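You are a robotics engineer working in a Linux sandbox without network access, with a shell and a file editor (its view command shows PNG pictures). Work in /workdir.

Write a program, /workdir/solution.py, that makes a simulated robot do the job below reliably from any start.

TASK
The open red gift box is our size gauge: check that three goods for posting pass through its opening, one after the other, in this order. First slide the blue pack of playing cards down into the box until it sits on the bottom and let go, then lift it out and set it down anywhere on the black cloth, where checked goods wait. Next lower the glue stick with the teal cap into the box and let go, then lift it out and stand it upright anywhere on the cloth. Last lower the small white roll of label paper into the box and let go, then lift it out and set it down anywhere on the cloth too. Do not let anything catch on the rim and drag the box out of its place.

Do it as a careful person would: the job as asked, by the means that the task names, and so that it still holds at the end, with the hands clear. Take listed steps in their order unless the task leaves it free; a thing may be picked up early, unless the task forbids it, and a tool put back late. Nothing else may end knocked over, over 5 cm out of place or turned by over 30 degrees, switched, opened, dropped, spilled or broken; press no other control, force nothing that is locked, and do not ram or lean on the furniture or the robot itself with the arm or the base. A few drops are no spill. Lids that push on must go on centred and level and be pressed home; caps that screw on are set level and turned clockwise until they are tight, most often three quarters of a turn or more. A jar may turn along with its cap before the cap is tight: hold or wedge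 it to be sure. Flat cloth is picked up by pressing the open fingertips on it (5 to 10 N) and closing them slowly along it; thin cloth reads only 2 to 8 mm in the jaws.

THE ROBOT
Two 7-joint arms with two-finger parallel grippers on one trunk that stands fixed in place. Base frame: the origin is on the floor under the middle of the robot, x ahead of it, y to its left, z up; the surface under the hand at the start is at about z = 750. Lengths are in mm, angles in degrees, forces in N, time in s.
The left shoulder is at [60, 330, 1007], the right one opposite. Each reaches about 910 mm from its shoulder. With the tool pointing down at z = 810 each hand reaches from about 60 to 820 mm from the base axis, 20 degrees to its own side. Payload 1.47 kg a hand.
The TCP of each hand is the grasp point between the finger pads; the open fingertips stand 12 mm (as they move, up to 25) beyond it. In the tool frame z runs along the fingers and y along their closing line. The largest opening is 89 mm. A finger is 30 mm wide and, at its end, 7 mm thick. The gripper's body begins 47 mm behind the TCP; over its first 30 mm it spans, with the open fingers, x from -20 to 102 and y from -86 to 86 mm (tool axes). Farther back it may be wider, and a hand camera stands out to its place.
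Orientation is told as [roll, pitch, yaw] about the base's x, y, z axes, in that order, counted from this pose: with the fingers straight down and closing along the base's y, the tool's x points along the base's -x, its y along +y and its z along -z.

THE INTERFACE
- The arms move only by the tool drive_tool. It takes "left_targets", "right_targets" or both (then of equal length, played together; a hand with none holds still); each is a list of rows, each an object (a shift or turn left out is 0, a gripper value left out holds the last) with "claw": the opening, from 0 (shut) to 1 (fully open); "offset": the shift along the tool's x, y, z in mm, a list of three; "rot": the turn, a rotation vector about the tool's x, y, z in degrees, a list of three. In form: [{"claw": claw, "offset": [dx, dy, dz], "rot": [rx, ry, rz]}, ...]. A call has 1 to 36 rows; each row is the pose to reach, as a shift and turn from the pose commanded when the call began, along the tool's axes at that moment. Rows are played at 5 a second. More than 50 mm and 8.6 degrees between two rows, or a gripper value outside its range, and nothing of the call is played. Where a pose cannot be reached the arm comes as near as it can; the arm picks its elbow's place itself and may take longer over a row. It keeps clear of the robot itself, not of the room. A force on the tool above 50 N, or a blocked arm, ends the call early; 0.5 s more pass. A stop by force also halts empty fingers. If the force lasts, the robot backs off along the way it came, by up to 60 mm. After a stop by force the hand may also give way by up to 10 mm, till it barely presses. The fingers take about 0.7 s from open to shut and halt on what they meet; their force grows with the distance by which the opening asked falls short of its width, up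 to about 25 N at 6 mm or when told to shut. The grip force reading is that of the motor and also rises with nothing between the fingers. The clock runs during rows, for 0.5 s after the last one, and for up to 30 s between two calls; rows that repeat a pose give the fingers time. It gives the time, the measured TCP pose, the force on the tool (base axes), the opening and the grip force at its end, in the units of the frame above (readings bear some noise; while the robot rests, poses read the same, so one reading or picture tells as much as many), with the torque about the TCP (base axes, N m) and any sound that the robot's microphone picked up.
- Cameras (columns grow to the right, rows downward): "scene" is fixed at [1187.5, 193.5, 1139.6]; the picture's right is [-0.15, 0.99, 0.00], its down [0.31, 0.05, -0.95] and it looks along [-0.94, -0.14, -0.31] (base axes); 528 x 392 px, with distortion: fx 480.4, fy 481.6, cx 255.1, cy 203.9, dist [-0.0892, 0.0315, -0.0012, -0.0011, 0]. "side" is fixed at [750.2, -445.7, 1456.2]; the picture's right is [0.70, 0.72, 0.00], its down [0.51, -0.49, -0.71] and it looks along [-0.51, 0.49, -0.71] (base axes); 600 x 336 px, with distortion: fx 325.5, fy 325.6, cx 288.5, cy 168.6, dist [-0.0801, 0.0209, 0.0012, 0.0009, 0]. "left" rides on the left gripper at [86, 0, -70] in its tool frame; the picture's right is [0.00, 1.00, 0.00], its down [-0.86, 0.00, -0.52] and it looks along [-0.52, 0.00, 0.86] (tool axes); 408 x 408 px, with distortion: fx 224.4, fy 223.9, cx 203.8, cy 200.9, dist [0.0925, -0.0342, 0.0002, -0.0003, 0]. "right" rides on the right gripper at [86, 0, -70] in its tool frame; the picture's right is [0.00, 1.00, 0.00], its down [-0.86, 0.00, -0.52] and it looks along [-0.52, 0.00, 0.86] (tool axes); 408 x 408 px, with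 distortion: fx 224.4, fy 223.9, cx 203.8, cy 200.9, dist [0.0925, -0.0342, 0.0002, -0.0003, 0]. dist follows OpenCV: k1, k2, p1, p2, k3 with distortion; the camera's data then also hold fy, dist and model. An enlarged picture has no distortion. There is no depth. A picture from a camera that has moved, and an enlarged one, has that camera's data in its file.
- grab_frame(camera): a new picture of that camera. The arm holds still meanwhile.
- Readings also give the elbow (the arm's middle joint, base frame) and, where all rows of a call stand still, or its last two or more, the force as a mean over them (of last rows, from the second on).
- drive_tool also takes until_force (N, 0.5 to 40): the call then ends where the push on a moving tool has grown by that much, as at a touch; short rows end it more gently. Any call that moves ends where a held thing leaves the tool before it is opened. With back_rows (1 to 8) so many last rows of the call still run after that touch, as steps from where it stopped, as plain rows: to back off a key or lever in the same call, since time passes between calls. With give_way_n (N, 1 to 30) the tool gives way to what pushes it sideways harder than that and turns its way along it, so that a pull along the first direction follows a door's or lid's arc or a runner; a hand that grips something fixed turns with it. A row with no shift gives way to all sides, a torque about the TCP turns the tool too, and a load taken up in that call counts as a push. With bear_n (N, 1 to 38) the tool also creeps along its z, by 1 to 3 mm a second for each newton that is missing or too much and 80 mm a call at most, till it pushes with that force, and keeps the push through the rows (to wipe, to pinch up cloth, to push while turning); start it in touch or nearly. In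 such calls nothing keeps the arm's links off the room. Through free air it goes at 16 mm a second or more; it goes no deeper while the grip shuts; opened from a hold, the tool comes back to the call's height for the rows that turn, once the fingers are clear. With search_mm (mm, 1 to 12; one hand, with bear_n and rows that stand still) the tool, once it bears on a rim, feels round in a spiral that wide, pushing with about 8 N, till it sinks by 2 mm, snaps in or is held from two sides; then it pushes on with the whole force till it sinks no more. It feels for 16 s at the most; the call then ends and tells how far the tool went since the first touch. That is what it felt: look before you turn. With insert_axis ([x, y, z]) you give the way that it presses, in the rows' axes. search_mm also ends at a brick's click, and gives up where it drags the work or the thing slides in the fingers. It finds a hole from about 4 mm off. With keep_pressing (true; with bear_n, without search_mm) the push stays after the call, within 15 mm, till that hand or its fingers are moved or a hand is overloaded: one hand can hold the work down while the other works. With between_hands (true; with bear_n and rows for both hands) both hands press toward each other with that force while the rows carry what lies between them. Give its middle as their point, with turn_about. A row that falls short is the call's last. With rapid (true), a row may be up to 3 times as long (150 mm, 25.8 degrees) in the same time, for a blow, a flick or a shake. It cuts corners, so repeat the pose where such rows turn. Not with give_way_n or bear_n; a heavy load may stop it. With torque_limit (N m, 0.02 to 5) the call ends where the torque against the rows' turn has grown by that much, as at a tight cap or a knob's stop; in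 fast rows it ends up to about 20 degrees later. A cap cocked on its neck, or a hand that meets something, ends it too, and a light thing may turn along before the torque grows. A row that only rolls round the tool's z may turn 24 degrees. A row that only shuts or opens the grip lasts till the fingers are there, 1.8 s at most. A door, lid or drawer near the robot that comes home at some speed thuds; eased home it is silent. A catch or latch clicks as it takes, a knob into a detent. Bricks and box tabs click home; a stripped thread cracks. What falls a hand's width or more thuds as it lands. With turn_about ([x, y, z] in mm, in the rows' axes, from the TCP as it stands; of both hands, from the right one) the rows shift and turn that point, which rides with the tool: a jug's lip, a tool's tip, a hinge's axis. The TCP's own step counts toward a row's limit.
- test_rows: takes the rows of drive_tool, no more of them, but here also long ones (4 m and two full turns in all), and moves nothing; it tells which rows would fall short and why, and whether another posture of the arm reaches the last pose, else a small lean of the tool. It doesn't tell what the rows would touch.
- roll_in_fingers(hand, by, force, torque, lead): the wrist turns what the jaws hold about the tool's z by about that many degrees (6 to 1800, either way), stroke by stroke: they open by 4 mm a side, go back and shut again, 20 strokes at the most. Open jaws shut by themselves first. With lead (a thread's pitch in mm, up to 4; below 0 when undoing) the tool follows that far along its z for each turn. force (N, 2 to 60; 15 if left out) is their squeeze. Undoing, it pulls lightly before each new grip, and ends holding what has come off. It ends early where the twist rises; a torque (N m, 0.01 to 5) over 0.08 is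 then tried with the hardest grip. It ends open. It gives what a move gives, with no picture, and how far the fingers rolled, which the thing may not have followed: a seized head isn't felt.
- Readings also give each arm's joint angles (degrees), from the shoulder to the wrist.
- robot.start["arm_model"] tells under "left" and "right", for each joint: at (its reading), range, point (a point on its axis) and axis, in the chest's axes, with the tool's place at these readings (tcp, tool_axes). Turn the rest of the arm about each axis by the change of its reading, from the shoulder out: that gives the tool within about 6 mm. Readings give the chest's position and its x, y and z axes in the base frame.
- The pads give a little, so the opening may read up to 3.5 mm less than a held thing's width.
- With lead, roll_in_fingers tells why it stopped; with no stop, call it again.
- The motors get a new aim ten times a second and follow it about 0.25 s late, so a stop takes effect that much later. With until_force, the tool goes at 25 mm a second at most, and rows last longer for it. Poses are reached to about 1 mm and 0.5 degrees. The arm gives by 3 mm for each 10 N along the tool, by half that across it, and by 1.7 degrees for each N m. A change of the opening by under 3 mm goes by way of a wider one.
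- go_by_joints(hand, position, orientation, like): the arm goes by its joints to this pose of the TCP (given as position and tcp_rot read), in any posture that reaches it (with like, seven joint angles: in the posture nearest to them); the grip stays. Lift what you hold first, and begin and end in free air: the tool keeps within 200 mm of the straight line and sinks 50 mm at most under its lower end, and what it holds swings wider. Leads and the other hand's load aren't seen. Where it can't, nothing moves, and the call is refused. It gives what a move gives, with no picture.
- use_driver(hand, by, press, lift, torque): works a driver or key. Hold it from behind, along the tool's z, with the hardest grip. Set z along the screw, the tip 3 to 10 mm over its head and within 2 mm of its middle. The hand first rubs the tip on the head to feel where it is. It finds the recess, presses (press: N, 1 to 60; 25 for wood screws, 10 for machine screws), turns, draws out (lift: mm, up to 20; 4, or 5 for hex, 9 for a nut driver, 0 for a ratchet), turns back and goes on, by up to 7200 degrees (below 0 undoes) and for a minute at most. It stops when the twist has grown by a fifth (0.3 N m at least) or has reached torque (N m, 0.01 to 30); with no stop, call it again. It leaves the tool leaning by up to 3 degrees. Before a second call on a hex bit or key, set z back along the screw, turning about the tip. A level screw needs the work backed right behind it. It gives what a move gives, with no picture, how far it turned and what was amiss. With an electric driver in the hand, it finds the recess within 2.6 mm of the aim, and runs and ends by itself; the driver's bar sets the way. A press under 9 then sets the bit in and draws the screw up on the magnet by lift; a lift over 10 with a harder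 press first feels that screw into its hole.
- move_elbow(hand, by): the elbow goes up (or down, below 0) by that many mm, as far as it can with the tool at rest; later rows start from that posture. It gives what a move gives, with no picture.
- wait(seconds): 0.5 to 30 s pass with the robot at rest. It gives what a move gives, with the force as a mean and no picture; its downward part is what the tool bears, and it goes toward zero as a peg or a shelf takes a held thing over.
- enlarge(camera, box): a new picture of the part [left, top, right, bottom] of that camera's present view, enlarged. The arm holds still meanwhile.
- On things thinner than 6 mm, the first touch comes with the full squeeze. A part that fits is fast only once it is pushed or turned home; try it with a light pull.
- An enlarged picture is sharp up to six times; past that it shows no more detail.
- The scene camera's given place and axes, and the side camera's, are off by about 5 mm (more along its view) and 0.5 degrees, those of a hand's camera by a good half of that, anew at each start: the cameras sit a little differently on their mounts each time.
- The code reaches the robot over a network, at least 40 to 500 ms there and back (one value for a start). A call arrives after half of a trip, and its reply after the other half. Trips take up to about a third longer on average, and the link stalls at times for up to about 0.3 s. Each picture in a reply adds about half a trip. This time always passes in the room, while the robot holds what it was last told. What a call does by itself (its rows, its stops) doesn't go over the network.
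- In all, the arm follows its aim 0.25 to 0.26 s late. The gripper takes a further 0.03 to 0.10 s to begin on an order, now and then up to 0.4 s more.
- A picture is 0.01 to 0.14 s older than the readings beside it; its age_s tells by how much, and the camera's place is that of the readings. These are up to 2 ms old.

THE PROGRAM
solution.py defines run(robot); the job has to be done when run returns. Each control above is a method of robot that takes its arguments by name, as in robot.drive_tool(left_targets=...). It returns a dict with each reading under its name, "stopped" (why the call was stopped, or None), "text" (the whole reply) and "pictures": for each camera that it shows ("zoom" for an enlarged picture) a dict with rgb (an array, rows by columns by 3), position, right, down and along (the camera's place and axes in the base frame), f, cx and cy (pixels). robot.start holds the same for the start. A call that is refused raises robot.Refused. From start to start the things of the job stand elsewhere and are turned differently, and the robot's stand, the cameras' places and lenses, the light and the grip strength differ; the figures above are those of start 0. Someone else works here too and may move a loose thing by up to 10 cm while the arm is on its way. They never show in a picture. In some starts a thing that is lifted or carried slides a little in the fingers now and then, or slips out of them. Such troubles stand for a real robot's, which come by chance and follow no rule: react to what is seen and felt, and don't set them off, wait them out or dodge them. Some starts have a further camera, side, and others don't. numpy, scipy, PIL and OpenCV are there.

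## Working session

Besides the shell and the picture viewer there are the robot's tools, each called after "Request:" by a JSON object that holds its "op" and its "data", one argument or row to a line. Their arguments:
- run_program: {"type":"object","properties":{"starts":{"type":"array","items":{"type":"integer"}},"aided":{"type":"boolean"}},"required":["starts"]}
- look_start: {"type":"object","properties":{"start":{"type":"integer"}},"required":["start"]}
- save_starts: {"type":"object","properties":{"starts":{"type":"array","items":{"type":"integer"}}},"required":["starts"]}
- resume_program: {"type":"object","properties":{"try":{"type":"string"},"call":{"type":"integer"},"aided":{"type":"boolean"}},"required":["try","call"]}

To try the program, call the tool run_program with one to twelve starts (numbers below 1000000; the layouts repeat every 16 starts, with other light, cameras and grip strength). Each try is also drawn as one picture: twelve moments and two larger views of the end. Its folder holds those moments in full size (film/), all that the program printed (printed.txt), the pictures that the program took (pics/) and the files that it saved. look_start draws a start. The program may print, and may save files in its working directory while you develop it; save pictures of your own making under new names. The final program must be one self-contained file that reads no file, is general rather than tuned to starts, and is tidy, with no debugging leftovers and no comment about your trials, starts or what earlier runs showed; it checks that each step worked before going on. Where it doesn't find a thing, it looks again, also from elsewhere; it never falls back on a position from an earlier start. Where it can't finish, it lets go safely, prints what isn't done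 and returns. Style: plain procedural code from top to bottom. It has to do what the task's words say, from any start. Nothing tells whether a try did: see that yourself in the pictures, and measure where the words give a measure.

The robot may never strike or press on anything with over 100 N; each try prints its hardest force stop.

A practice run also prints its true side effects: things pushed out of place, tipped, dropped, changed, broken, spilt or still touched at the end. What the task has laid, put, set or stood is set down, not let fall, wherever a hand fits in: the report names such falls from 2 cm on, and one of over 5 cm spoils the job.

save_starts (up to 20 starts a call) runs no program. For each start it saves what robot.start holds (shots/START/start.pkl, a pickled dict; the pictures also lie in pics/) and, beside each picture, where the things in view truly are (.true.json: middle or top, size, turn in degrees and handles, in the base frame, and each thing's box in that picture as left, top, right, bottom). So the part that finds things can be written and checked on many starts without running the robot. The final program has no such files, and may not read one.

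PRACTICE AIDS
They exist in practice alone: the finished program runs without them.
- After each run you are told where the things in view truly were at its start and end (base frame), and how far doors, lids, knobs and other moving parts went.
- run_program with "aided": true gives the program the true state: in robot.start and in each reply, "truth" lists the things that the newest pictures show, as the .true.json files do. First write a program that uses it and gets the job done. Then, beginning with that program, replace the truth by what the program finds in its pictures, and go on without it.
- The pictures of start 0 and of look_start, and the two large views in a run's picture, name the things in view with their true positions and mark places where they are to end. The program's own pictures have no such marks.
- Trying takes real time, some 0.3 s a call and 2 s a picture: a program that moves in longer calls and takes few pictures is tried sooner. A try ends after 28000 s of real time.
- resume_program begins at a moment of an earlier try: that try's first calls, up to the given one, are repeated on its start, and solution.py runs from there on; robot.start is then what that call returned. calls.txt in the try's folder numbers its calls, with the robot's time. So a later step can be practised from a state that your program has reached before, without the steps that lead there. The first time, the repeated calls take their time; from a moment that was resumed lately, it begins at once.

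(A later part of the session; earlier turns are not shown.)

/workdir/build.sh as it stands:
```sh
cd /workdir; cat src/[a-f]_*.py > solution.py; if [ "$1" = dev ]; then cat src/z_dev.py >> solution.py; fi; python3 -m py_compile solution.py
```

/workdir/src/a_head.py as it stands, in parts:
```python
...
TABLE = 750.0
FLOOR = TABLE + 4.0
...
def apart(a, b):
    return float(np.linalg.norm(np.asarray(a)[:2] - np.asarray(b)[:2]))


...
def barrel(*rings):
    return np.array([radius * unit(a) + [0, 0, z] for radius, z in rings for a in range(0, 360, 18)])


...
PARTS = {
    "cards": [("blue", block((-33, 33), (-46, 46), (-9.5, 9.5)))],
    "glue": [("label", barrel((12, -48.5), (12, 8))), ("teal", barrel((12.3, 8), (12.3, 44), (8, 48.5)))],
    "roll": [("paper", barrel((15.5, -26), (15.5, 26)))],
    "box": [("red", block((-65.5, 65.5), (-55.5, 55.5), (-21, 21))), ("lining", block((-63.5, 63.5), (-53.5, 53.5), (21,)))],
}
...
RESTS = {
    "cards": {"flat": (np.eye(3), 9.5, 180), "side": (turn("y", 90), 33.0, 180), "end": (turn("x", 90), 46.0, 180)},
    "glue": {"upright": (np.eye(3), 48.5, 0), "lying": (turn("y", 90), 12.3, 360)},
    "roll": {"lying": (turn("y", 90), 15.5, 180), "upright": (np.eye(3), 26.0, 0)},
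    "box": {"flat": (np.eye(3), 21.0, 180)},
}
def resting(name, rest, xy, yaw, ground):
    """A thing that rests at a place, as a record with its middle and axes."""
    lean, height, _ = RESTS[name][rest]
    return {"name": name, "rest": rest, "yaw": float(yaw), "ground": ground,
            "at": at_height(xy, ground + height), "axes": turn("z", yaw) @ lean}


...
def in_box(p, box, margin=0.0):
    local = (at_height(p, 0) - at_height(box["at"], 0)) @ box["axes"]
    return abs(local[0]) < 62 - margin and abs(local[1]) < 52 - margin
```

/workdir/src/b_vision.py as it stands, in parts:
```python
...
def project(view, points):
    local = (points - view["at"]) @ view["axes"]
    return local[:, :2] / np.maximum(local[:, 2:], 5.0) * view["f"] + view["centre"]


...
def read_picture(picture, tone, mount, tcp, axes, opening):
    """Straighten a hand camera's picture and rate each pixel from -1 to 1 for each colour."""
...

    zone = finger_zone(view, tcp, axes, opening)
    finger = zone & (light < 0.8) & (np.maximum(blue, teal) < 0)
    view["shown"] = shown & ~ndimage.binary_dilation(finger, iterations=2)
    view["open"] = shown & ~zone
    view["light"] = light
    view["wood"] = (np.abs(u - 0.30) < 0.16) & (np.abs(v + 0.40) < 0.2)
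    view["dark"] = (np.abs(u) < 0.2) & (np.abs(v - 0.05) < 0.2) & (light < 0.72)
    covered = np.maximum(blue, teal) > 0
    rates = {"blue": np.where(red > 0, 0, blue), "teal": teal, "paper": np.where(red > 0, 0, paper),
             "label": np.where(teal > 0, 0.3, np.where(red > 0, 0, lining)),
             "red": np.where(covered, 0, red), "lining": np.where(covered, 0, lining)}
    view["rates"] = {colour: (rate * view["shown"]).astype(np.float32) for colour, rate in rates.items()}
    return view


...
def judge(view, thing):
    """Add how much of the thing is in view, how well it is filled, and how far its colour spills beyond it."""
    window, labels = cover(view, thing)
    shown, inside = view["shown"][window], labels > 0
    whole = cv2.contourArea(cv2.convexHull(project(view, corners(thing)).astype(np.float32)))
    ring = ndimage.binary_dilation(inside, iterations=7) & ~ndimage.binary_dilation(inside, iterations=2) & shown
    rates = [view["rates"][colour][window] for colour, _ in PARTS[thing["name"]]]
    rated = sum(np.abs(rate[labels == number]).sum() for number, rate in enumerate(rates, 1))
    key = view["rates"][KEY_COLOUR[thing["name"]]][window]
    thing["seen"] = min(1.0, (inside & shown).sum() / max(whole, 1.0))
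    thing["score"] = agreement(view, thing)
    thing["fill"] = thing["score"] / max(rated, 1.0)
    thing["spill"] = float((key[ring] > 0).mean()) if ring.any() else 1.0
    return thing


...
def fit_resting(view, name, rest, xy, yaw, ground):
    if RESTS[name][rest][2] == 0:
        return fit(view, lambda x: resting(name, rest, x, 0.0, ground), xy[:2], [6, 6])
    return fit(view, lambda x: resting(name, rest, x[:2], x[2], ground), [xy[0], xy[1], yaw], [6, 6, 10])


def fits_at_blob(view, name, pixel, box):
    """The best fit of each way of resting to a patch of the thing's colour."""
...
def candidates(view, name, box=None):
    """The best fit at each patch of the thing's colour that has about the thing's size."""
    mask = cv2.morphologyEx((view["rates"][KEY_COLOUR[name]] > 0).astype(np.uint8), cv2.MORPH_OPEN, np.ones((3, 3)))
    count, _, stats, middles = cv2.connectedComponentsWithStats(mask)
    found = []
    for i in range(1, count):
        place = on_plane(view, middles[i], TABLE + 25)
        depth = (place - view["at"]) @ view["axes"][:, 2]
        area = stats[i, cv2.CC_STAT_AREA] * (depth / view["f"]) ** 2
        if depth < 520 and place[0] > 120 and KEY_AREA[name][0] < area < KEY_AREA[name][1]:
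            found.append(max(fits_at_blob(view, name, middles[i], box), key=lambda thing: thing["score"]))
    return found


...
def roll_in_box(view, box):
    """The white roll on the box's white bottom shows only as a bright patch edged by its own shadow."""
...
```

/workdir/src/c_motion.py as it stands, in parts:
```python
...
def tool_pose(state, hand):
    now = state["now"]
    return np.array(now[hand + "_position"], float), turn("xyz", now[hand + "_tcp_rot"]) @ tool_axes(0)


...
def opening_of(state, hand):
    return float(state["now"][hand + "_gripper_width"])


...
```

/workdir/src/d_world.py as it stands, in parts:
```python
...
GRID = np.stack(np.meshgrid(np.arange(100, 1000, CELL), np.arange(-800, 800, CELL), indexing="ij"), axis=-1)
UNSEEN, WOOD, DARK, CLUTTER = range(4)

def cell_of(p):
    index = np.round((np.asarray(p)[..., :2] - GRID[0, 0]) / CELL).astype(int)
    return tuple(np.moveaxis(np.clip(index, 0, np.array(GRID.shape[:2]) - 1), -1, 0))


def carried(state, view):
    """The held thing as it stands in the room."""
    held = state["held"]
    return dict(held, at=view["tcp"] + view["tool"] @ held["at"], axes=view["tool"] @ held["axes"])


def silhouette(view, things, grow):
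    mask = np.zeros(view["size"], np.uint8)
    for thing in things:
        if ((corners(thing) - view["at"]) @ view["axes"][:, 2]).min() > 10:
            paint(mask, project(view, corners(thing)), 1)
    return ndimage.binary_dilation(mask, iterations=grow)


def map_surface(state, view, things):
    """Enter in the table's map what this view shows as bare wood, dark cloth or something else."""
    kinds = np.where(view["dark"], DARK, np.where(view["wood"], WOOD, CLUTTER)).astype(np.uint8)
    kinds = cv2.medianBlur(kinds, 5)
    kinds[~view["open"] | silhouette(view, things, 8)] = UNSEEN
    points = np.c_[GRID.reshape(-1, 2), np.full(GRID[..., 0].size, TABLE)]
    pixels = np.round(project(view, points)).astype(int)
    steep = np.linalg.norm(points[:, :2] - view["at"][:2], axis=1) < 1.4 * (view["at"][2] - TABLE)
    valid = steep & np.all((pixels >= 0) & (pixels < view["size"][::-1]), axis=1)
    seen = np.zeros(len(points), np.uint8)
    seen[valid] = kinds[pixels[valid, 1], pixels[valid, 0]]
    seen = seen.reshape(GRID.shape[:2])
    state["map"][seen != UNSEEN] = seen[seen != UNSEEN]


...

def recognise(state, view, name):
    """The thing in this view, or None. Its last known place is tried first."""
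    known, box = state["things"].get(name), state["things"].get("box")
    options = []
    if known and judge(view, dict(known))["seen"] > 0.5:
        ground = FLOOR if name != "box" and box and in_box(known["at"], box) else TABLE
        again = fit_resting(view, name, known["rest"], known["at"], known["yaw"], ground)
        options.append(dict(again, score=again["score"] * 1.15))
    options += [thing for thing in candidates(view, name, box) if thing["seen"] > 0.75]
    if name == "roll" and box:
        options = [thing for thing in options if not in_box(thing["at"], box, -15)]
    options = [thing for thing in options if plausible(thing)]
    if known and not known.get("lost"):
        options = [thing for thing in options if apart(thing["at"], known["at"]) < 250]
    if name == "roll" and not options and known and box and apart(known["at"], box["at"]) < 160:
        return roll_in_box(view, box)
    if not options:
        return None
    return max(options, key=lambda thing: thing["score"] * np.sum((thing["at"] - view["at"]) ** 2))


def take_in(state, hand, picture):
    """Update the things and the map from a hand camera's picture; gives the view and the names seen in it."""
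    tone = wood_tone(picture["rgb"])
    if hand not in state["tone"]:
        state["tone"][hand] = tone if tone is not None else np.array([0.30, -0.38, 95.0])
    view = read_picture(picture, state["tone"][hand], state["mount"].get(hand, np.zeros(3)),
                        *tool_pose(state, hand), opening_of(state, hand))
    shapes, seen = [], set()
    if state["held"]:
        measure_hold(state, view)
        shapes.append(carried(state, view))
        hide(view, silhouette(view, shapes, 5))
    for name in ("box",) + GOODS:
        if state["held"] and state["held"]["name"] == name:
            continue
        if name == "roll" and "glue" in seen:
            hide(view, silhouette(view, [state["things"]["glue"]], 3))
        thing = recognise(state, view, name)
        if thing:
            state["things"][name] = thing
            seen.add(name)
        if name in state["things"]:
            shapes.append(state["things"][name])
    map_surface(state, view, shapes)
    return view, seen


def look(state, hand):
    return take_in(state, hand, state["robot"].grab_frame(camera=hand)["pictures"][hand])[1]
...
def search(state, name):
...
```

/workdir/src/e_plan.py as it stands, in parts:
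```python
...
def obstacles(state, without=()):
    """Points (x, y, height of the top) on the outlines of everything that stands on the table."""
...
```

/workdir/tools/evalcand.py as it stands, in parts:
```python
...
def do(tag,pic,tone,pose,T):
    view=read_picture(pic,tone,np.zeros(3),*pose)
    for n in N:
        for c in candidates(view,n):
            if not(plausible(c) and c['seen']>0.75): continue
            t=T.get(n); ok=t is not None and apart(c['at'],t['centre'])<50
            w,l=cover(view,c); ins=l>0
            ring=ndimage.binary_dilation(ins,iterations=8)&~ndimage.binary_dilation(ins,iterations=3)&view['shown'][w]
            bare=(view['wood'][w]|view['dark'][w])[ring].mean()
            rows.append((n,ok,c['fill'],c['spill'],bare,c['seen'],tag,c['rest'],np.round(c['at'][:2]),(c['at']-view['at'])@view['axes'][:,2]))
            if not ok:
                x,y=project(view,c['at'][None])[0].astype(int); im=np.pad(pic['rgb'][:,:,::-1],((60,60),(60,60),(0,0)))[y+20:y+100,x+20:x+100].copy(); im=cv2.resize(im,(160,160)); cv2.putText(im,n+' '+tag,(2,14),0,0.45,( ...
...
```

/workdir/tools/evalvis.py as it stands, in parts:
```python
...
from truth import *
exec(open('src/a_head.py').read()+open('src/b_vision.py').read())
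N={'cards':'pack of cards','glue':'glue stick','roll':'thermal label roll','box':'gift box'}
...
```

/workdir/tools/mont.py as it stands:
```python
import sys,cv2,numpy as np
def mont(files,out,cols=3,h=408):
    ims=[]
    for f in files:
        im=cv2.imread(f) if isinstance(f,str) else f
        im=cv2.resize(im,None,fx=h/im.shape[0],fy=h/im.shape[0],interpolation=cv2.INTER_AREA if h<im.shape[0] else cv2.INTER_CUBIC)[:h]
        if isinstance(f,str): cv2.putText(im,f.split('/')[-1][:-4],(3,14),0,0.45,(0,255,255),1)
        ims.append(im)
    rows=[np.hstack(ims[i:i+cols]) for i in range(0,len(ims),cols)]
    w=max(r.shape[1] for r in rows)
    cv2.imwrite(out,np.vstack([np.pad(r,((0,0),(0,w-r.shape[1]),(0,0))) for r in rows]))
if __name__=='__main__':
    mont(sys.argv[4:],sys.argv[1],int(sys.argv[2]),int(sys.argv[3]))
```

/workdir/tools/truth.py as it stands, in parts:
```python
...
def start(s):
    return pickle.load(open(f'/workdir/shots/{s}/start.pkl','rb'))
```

View /workdir/out/a.png

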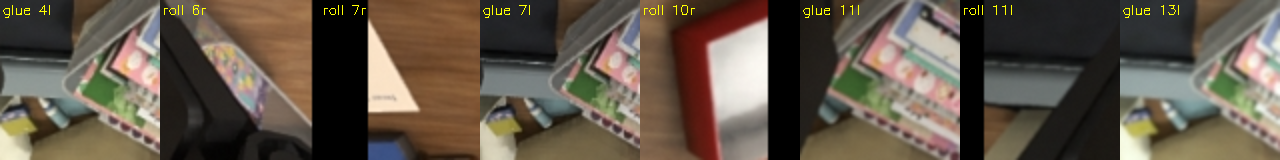

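```bash
cd /workdir; cat > tools/ed.py <<'E'
def sub(f,a,b,n=1):
    p=f'/workdir/src/{f}.py'; s=open(p).read()
    assert s.count(a)>=1,('missing',f,a)
    assert n!=1 or s.count(a)==1,('multiple',f,a)
    open(p,'w').write(s.replace(a,b))
def func(f,name,text):
    import re
    p=f'/workdir/src/{f}.py'; s=open(p).read()
    m=re.search(r'^def '+name+r'\(.*?(?=^\S|\Z)',s[:],re.S|re.M)
    i=s.index('def '+name+'('); j=re.search(r'\n\n\n(?=\S)|\n*\Z',s[i:]).start()+i
    open(p,'w').write(s[:i]+text.strip('\n')+s[j:])
E
python3 - <<'E'
import sys; sys.path.insert(0,'tools')
from ed import *
sub('a_head','''    "glue": [("label", barrel((12, -48.5), (12, 8))), ("teal", barrel((12.3, 8), (12.3, 44), (8, 48.5)))],
''','''    "glue": [("label", barrel((12, -48.5), (12, -35))), ("print", barrel((12, -35), (12, -30))),
             ("label", barrel((12, -30), (12, 9))), ("teal", barrel((12.3, 9), (12.3, 43), (9, 47), (3, 48.5)))],
''')
sub('b_vision','''"label": np.where(teal > 0, 0.3, np.where(red > 0, 0, lining)),
''','''"label": np.where(teal > 0, 0.5, np.where(red > 0, 0, lining)),
             "print": np.where(teal > 0, 1.0, np.minimum(lining, 0)),
''')
sub('b_vision','''    covered = np.maximum(blue, teal) > 0
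''','''    covered = np.maximum(blue, teal) > 0
    view["bare"] = view["wood"] | view["dark"] | (red > 0)
''')
sub('b_vision','''and how far its colour spills beyond it."""''','''and what lies around it."""''')
sub('b_vision','''if ring.any() else 1.0
''','''if ring.any() else 1.0
    thing["alone"] = float(view["bare"][window][ring].mean()) if ring.any() else 0.0
''')
sub('b_vision','''            found.append(max(fits_at_blob(view, name, middles[i], box), key=lambda thing: thing["score"]))
''','''            fits = list(fits_at_blob(view, name, middles[i], box))
            usual = next(iter(RESTS[name]))
            found.append(max(fits, key=lambda thing: thing["score"] * (1.2 if thing["rest"] == usual else 1.0)))
''')
sub('d_world','''    kinds[~view["open"] | silhouette(view, things, 8)] = UNSEEN
''','''    kinds[silhouette(view, things, 8)] = BEHIND
    kinds[~view["open"]] = UNSEEN
''')
sub('d_world','''    state["map"][seen != UNSEEN] = seen[seen != UNSEEN]
''','''    fresh = (seen != UNSEEN) & ((seen != BEHIND) | (state["map"] == CLUTTER))
    state["map"][fresh] = seen[fresh]
''')
sub('d_world','UNSEEN, WOOD, DARK, CLUTTER = range(4)','UNSEEN, WOOD, DARK, CLUTTER, BEHIND = range(5)')
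func('d_world','plausible','''
def plausible(thing, expected):
    """Whether a fit can be trusted; more is asked of a thing that turns up where it was not expected."""
    if expected:
        return thing["fill"] > 0.5 and thing["spill"] < 0.3 and thing["alone"] > 0.5
    return thing["fill"] > 0.6 and thing["spill"] < 0.1 and thing["alone"] > 0.85 and thing["seen"] > 0.75
''')
func('d_world','recognise','''
def recognise(state, view, name):
    """The thing in this view, or None. Its last known place is tried first."""
    known, box = state["things"].get(name), state["things"].get("box")
    options = [thing for thing in candidates(view, name, box) if thing["seen"] > 0.75]
    if known and judge(view, dict(known))["seen"] > (0.45 if name == "box" else 0.7):
        ground = FLOOR if name != "box" and box and in_box(known["at"], box) else TABLE
        again = fit_resting(view, name, known["rest"], known["at"], known["yaw"], ground)
        options.append(dict(again, score=again["score"] * 1.15))
    if name == "roll" and box:
        options = [thing for thing in options if not in_box(thing["at"], box, -15)]
    distances = [apart(thing["at"], known["at"]) if known else np.inf for thing in options]
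    options = [thing for thing, distance in zip(options, distances) if plausible(thing, distance < 160)
               and (distance < 250 or not known or known.get("lost"))]
    if name == "roll" and not options and known and box and known.get("near box"):
        return roll_in_box(view, box)
    return max(options, key=lambda thing: thing["score"] * np.sum((thing["at"] - view["at"]) ** 2), default=None)
''')
sub('d_world','''known and box and known.get("near box"):''','''known and box and (known["ground"] == FLOOR or known.get("unsure")):''')
sub('d_world','''        if name in state["things"]:
            shapes.append(state["things"][name])
''','''        if name in state["things"]:
            shapes.append(state["things"][name])
            explained = silhouette(view, shapes[-1:], 3)
            view["bare"] = view["bare"] | explained
            if name == "box":
                view["rates"]["label"][explained & (view["rates"]["teal"] < 0)] = 0
''')
E
sh build.sh dev
```

```text
(no output)
```

Request:
{"op": "run_program", "data": {
  "starts": [0,1],
  "aided": true
}}

```text
start 0: the program ran to its end; ended at 174 s after 107 calls; force stops 0; side effects: glue stick is still touched; picture: runs/005_start0/film.png
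truly, at the start (base frame, mm): pack of cards middle [464.0, -29.0, 759.0], turned -4.0 degrees; gift box top [444.0, 118.0, 754.0], turned 100.0 degrees; work cloth middle [667.0, -89.0, 751.0]; glue stick middle [325.0, -118.0, 798.0], turned 27.0 degrees; gift box middle [444.0, 118.0, 771.0], turned 100.0 degrees; thermal label roll middle [357.0, 321.0, 766.0], turned -59.0 degrees; checked sticker pack middle [706.0, 240.0, 777.0], turned -135.0 degrees; rosebud sticker pack middle [715.0, 253.0, 777.0], turned -135.0 degrees; star sticker book middle [715.0, 239.0, 775.0], turned -135.0 degrees; posy sticker pack middle [718.0, 246.0, 778.0], turned -135.0 degrees; tulip sticker pack middle [716.0, 258.0, 776.0], turned -135.0 degrees; pebble sticker pack middle [727.0, 203.0, 783.0], turned -135.0 degrees; night sticker pack middle [714.0, 265.0, 771.0], turned -135.0 degrees; lilac sticker pack middle [711.0, 268.0, 769.0], turned -135.0 degrees; pond sticker pack middle [711.0, 270.0, 769.0], turned -135.0 degrees; sprig sticker pack middle [720.0, 253.0, 776.0], turned -135.0 degrees
truly, at the end (base frame, mm): pack of cards middle [611.0, -196.0, 761.0], turned 59.0 degrees; gift box top [444.0, 118.0, 754.0], turned 100.0 degrees; work cloth middle [667.0, -89.0, 751.0]; glue stick middle [421.0, -94.0, 799.0], turned 69.0 degrees; gift box middle [444.0, 118.0, 771.0], turned 100.0 degrees; thermal label roll middle [357.0, 321.0, 766.0], turned -59.0 degrees; pen case lid middle [761.0, 4.0, 772.0], turned to -0.0 degrees (shut 0.0, open 115.0); pen case middle [761.0, 4.0, 757.0], turned -90.0 degrees; rosy sticker pack middle [738.0, 189.0, 789.0], turned -135.0 degrees; pebble sticker pack middle [727.0, 203.0, 783.0], turned -135.0 degrees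; landscape sticker pack middle [742.0, 196.0, 788.0], turned -135.0 degrees; memo flag pack middle [791.0, 126.0, 751.0], turned -161.0 degrees; eraser middle [839.0, 20.0, 756.0], turned -72.0 degrees; checked sticker pack middle [706.0, 240.0, 777.0], turned -135.0 degrees; bear sticker book middle [739.0, 214.0, 777.0], turned -135.0 degrees; toadstool sticker book middle [726.0, 227.0, 776.0], turned -135.0 degrees
truly, parts that move: pen case lid turns from 0 (shut) to 115 (open) degrees: -0 at the start, -0 to -0 on the way, -0 at the end; resin lamp drawer slides from 0 (shut) to 105 (open) mm: 0 at the start, 0 to 0 on the way, 0 at the end
o_touch ['right'] -> 53.3 
L27 #96 157s r [420, -95, 827] w24 || held glue x16.1 z-18.5 p-120.0 (true x-0.4 z18.6 t1)
   lower_to_touch ['right'] -> 54.0 
L28 #103 167s r [419, -95, 826] w24 || held glue x15.9 z-19.2 p-119.5 (true x-0.3 z18.5 t1)
   lower_to_touch ['right'] -> 54.8 
Traceback (most recent call last):
  File "solution.py", line 937, in bring
    set_down(state, hand, target)
    ~~~~~~~~^^^^^^^^^^^^^^^^^^^^^
  File "solution.py", line 875, in set_down
    raise Setback("there is no room for " + WORDS[held["name"]])
<run_path>.Setback: there is no room for the glue stick

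During handling of the above exception, another exception occurred:

Traceback (most recent call last):
  File "solution.py", line 1035, in run
    try: _run(_Robot(robot))
         ~~~~^^^^^^^^^^^^^^^
  File "solution.py", line 963, in run
    if not bring(state, name, goal):
           ~~~~~^^^^^^^^^^^^^^^^^^^
  File "solution.py", line 1020, in g
    r=f(state,*a,**k)
  File "solution.py", line 945, in bring
    put_away_safely(state)
    ~~~~~~~~~~~~~~~^^^^^^^
  File "solution.py", line 906, in put_away_safely
    set_down(state, hand, "table")
    ~~~~~~~~^^^^^^^^^^^^^^^^^^^^^^
  File "solution.py", line 899, in set_down
    raise Setback(WORDS[held["name"]] + " could not be lowered into its place")
<run_path>.Setback: the glue stick could not be lowered into its place
Traceback (most recent call last):
  File "solution.py", line 937, in bring
    set_down(state, hand, target)
    ~~~~~~~~^^^^^^^^^^^^^^^^^^^^^
  File "solution.py", line 875, in set_down
    raise Setback("there is no room for " + WORDS[held["name"]])
<run_path>.Setback: there is no room for the glue stick

During handling of the above exception, another exception occurred:

Traceback (most recent call last):
  File "solution.py", line 1035, in run
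    try: _run(_Robot(robot))
         ~~~~^^^^^^^^^^^^^^^
  File "solution.py", line 963, in run
    if not bring(state, name, goal):
           ~~~~~^^^^^^^^^^^^^^^^^^^
  File "solution.py", line 1020, in g
    r=f(state,*a,**k)
  File "solution.py", line 945, in bring
    put_away_safely(state)
    ~~~~~~~~~~~~~~~^^^^^^^
  File "solution.py", line 906, in put_away_safely
    set_down(state, hand, "table")
    ~~~~~~~~^^^^^^^^^^^^^^^^^^^^^^
  File "solution.py", line 899, in set_down
    raise Setback(WORDS[held["name"]] + " could not be lowered into its place")
<run_path>.Setback: the glue stick could not be lowered into its place

move err rms 1.8 max 8.2

start 1: the program ran to its end; ended at 13 s after 5 calls; force stops 0; side effects: none; picture: runs/005_start1/film.png
truly, at the start (base frame, mm): pack of cards middle [382.0, -39.0, 759.0], turned 54.0 degrees; gift box top [308.0, 127.0, 754.0], turned -155.0 degrees; work cloth middle [667.0, -139.0, 751.0]; glue stick middle [296.0, -52.0, 798.0], turned -104.0 degrees; gift box middle [308.0, 127.0, 771.0], turned -155.0 degrees; thermal label roll middle [357.0, 442.0, 766.0], turned 122.0 degrees
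truly, at the end (base frame, mm): pack of cards middle [382.0, -39.0, 759.0], turned 54.0 degrees; gift box top [308.0, 127.0, 754.0], turned -155.0 degrees; work cloth middle [667.0, -139.0, 751.0]; glue stick middle [296.0, -52.0, 798.0], turned -104.0 degrees; gift box middle [308.0, 127.0, 771.0], turned -155.0 degrees; thermal label roll middle [357.0, 442.0, 766.0], turned 122.0 degrees
truly, parts that move: pen case lid turns from 0 (shut) to 115 (open) degrees: -0 at the start, -0 to -0 on the way, -0 at the end
L0 #0 0s r [434, -162, 1074] w89 | cards -3,-1 1°
L1 #0 0s l [382, 261, 1113] w89 | box 1,0 -0° | cards 2,-1 -3° | roll 0,1 1°
   #2 move err 0.9 [ 648. -167. 1020.] [50.6, 39.1, -57.1, 69.3, 32.0, 87.2, -172.8]
L2 #3 7s r [648, -166, 1020] w89
L3 #5 13s r [293, -97, 1012] w89 | cards 2,2 1° | glue 2,3
   search ['glue'] -> None 
   plan_transfer ['cards', 'box'] -> (None, None) 
Setback: no hand can take the pack of cards
   plan_transfer ['cards', 'box'] -> (None, None) 
Setback: no hand can take the pack of cards
   plan_transfer ['cards', 'box'] -> (None, None) 
Setback: no hand can take the pack of cards
   plan_transfer ['cards', 'box'] -> (None, None) 
Setback: no hand can take the pack of cards
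   plan_transfer ['cards', 'box'] -> (None, None) 
Setback: no hand can take the pack of cards
   plan_transfer ['cards', 'box'] -> (None, None) 
Setback: no hand can take the pack of cards
   plan_transfer ['cards', 'box'] -> (None, None) 
Setback: no hand can take the pack of cards
   plan_transfer ['cards', 'box'] -> (None, None) 
Setback: no hand can take the pack of cards
   plan_transfer ['cards', 'box'] -> (None, None) 
Setback: no hand can take the pack of cards
   plan_transfer ['cards', 'box'] -> (None, None) 
Setback: no hand can take the pack of cards
   plan_transfer ['cards', 'box'] -> (None, None) 
Setback: no hand can take the pack of cards
   plan_transfer ['cards', 'box'] -> (None, None) 
Setback: no hand can take the pack of cards
   plan_transfer ['cards', 'box'] -> (None, None) 
Setback: no hand can take the pack of cards
   plan_transfer ['cards', 'box'] -> (None, None) 
Setback: no hand can take the pack of cards
   plan_transfer ['cards', 'box'] -> (None, None) 
Setback: no hand can take the pack of cards
   plan_transfer ['cards', 'box'] -> (None, None) 
Setback: no hand can take the pack of cards
   bring ['cards', 'box'] -> False 
Not done: cards box
move err rms 1.7 max 2.5
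```

```bash
cd /workdir; head -48 runs/005_start0/printed.txt | cut -c1-170
cat > tools/replay.py <<'E'
import sys,pickle,copy; sys.path.insert(0,'/workdir/tools')
from mont import mont
exec(''.join(open(f).read() for f in sorted(__import__('glob').glob('/workdir/src/[a-f]_*.py'))))
def load(run): return pickle.load(open(f'/workdir/runs/{run}/log.pkl','rb'))
def replay(l):
    state=copy.deepcopy(l['state']); state['robot']=None
    view,seen=take_in(state,l['hand'],l['pic']); return state,view,seen
def overlay(view,things=()):
    R=view['rates']; im=np.zeros(view['size']+(3,),np.uint8)+60
    im[view['wood']]=(40,80,120); im[view['dark']]=(20,20,20)
    im[R['lining']>0]=(170,170,170); im[R['paper']>0]=(255,255,255); im[R['red']>0]=(0,0,255); im[R['blue']>0]=(255,80,0); im[R['teal']>0]=(160,200,0); im[~view['shown']]=(90,0,90)
    return draw(im,view,things)
def draw(im,view,things):
    for t in things:
        for _,p in PARTS[t['name']]:
            cv2.polylines(im,[cv2.convexHull(np.round(np.clip(project(view,p@t['axes'].T+t['at']),-2000,2000)).astype(np.int32))],True,(0,255,255),1)
    return im
def undist(pic):
    K=np.array([[pic['f'],0,pic['cx']],[0,pic.get('fy',pic['f']),pic['cy']],[0,0,1]]); K2=K.copy(); K2[1,1]=K[0,0]
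    return cv2.undistort(pic['rgb'][:,:,::-1].copy(),K,np.array(pic.get('dist',np.zeros(5)),float),None,K2)
def mapim(state):
    im=np.array([(90,0,90),(40,80,120),(20,20,20),(255,255,255),(0,120,0)],np.uint8)[state['map']]
    im=cv2.resize(im,None,fx=2,fy=2,interpolation=0)
    for p in obstacles(state): im[tuple(2*np.array(cell_of(p)))]=(0,0,255)
    return im
if __name__=='__main__':
    L=load(sys.argv[1]); ims=[]
    for a in sys.argv[2:]:
        i=int(a.rstrip('mcr')); state,view,seen=replay(L[i])
        th=[state['things'][n] for n in seen]+([carried(state,view)] if state['held'] else [])
        print(i,{n:[t['rest']]+[round(float(t[k]),2) for k in('seen','fill','spill','alone')] for n,t in state['things'].items() if n in seen})
        im=mapim(state) if 'm' in a else overlay(view,th) if 'c' in a else undist(L[i]['pic']) if 'r' in a else draw(undist(L[i]['pic']),view,th)
        cv2.putText(im,a,(3,20),0,0.7,(0,255,0),2); ims.append(im)
    mont(ims,'/workdir/out/a.png',4,330)
E
python3 tools/replay.py 005_start1 3 3m
```

```text
L0 #0 0s r [376, -109, 1077] w89 | box 2,-2 0° | cards 3,-1 2° | glue 3,0
L1 #0 0s l [406, 223, 1076] w89 | box -5,-5 -0° | cards -2,-6 4° | roll -3,-5 -0°
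L2 #3 8s r [653, -108, 1020] w89
   plan_transfer ['cards', 'box'] -> ('right', 'box') 
L3 #5 11s r [482, 76, 925] w89 | box 2,-2 0° | cards 2,-2 1°
L4 #7 17s r [403, 154, 926] w89 | box -3,3 0° | roll -3,3 -1°
   calibrate ['right', 'cards'] -> None [ 3.6  0.3 -0. ]
   plan_transfer ['cards', 'box'] -> ('right', 'box') 
L5 #9 21s r [470, 23, 900] w89 | box -1,-2 0° | cards -1,0 1° | roll -1,-0 -0°
L6 #11 23s r [464, -28, 892] w89 | box -1,-3 0° | cards -0,3 0° | roll -0,-1 -1°
   pick_up ['right', 'cards'] -> True 
L7 #18 36s r [444, 114, 834] w66 || held cards x-1.2 z16.6 p-0.7 (true x1.5 z12.7 t1)
L8 #21 40s r [399, 63, 1010] w66 | box -1,-0 -0° || held cards x-0.4 z16.3 p-0.7 (true x1.2 z12.7 t0)
   search ['box'] -> None 
L9 #23 43s r [444, 118, 839] w66 || held cards x-1.2 z16.6 p-0.2 (true x1.3 z12.6 t0)
L10 #25 46s r [399, 66, 1010] w66 | box -1,0 0° || held cards x-0.1 z16.5 p-0.2 (true x1.3 z13.1 t0)
   search ['box'] -> None 
L11 #27 49s r [442, 117, 837] w66 || held cards x-1.1 z17.0 p-0.8 (true x0.7 z12.4 t1)
L12 #29 52s r [399, 67, 1011] w66 | box -1,0 0° || held cards x0.2 z16.8 p-0.7 (true x0.7 z13.1 t0)
   search ['box'] -> None 
L13 #31 54s r [443, 118, 838] w66 | box 0,-1 -0° || held cards x-1.4 z16.9 p-0.3 (true x1.3 z12.5 t1)
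   lower_to_touch ['right'] -> -4.2 
L14 #38 67s r [391, 109, 900] w80 | box -1,0 -0° | cards -2,1 -0°
   bring ['cards', 'box'] -> True 
   plan_transfer ['cards', 'cloth'] -> ('right', 'cloth') 
L15 #40 69s r [392, 110, 900] w82 | box -1,-0 0° | cards -2,0 -1°
L16 #42 71s r [445, 119, 892] w82 | box 0,0 -0° | cards 2,1 -1°
   pick_up ['right', 'cards'] -> True 
L17 #48 83s r [610, -196, 834] w66 || held cards x0.2 z16.0 p-0.8 (true x1.6 z13.0 t0)
   lower_to_touch ['right'] -> -4.6 
L18 #55 95s r [563, -167, 900] w85 | cards -0,1 -0° | glue -0,0
   bring ['cards', 'cloth'] -> True 
   plan_transfer ['glue', 'box'] -> ('right', 'box') 
L19 #57 99s r [272, -105, 899] w48 | glue -2,0
L20 #59 101s r [324, -118, 902] w48 | glue -1,1
   pick_up ['right', 'glue'] -> True 
L21 #65 112s r [444, 119, 884] w25 || held glue x32.8 z-20.4 p-110.4 (true x1.1 z25.0 t0)
L22 #67 115s r [399, 66, 1011] w24 | box -1,-0 0° || held glue x32.8 z-20.4 p-110.4 (true x1.3 z27.0 t1)
   search ['box'] -> None 
Setback: there is no room for the glue stick
   #68 move err 8.2 [ 409. -100.  818.] [109.0, 18.3, -75.6, 136.7, 28.1, 41.9, -5.0]
L23 #69 118s r [411, -96, 825] w24 || held glue x12.1 z-13.2 p-120.4 (true x0.9 z27.1 t1)
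   #70 move err 4.1 [428. -94. 821.] [102.4, 21.3, -70.5, 133.2, 30.1, 43.1, -6.6]
   #71 move err 4.2 [428. -94. 821.] [101.9, 21.7, -69.9, 132.9, 30.3, 42.9, -6.7]
   lower_to_touch ['right'] -> 50.2 
L24 #76 128s r [424, -94, 831] w24 || held glue x15.9 z-18.1 p-120.8 (true x0.1 z19.4 t0)
   lower_to_touch ['right'] -> 53.0 
L25 #82 137s r [420, -94, 826] w24 || held glue x16.0 z-18.4 p-120.3 (true x0.3 z19.2 t0)
3 {'cards': ['flat', 0.97, 0.96, 0.0, 1.0], 'glue': ['upright', 1.0, 0.87, 0.0, 1.0]}
3 {'cards': ['flat', 0.97, 0.96, 0.0, 1.0], 'glue': ['upright', 1.0, 0.87, 0.0, 1.0]}
```

View /workdir/out/a.png

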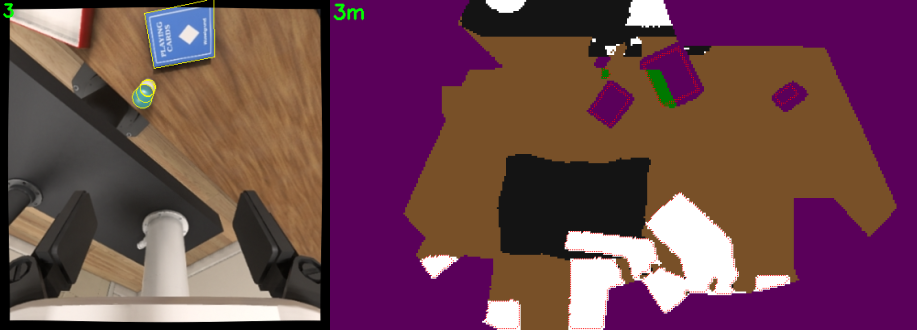

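```bash
cd /workdir; python3 - <<'E'
import sys; sys.path.insert(0,'tools')
from replay import *
L=load('005_start0'); ims=[]
for i in (6,7,15,21):
    l=L[i]; st=l['state']; h=l['hand']
    view=read_picture(l['pic'],st['tone'][h],st['mount'][h],*tool_pose(st,h),opening_of(st,h))
    th=[]
    for n,t in l['truth'].items():
        rest=list(RESTS[n])[0]; th.append(resting(n,rest,t['centre'],t['yaw'],t['centre'][2]-RESTS[n][rest][1]+(0.5 if n!='box' else 0)))
    big=dict(view,f=view['f']*2,centre=view['centre']*2+0.5)
    up=lambda im: cv2.resize(im,None,fx=2,fy=2,interpolation=cv2.INTER_CUBIC)
    y0={6:80,7:170,15:20,21:150}[i]
    ims.append(draw(up(undist(l['pic'])),big,th)[y0:y0+520,130:690]); ims.append(draw(up(overlay(view)),big,th)[y0:y0+520,130:690])
    print(i,judge(view,dict(st['things']['box']))['seen'])
mont(ims[0::2]+ims[1::2],'out/a.png',4,380)
E
```

```text
6 1.0
7 0.9366815926079611
15 1.0
21 0.9815263664671758
```

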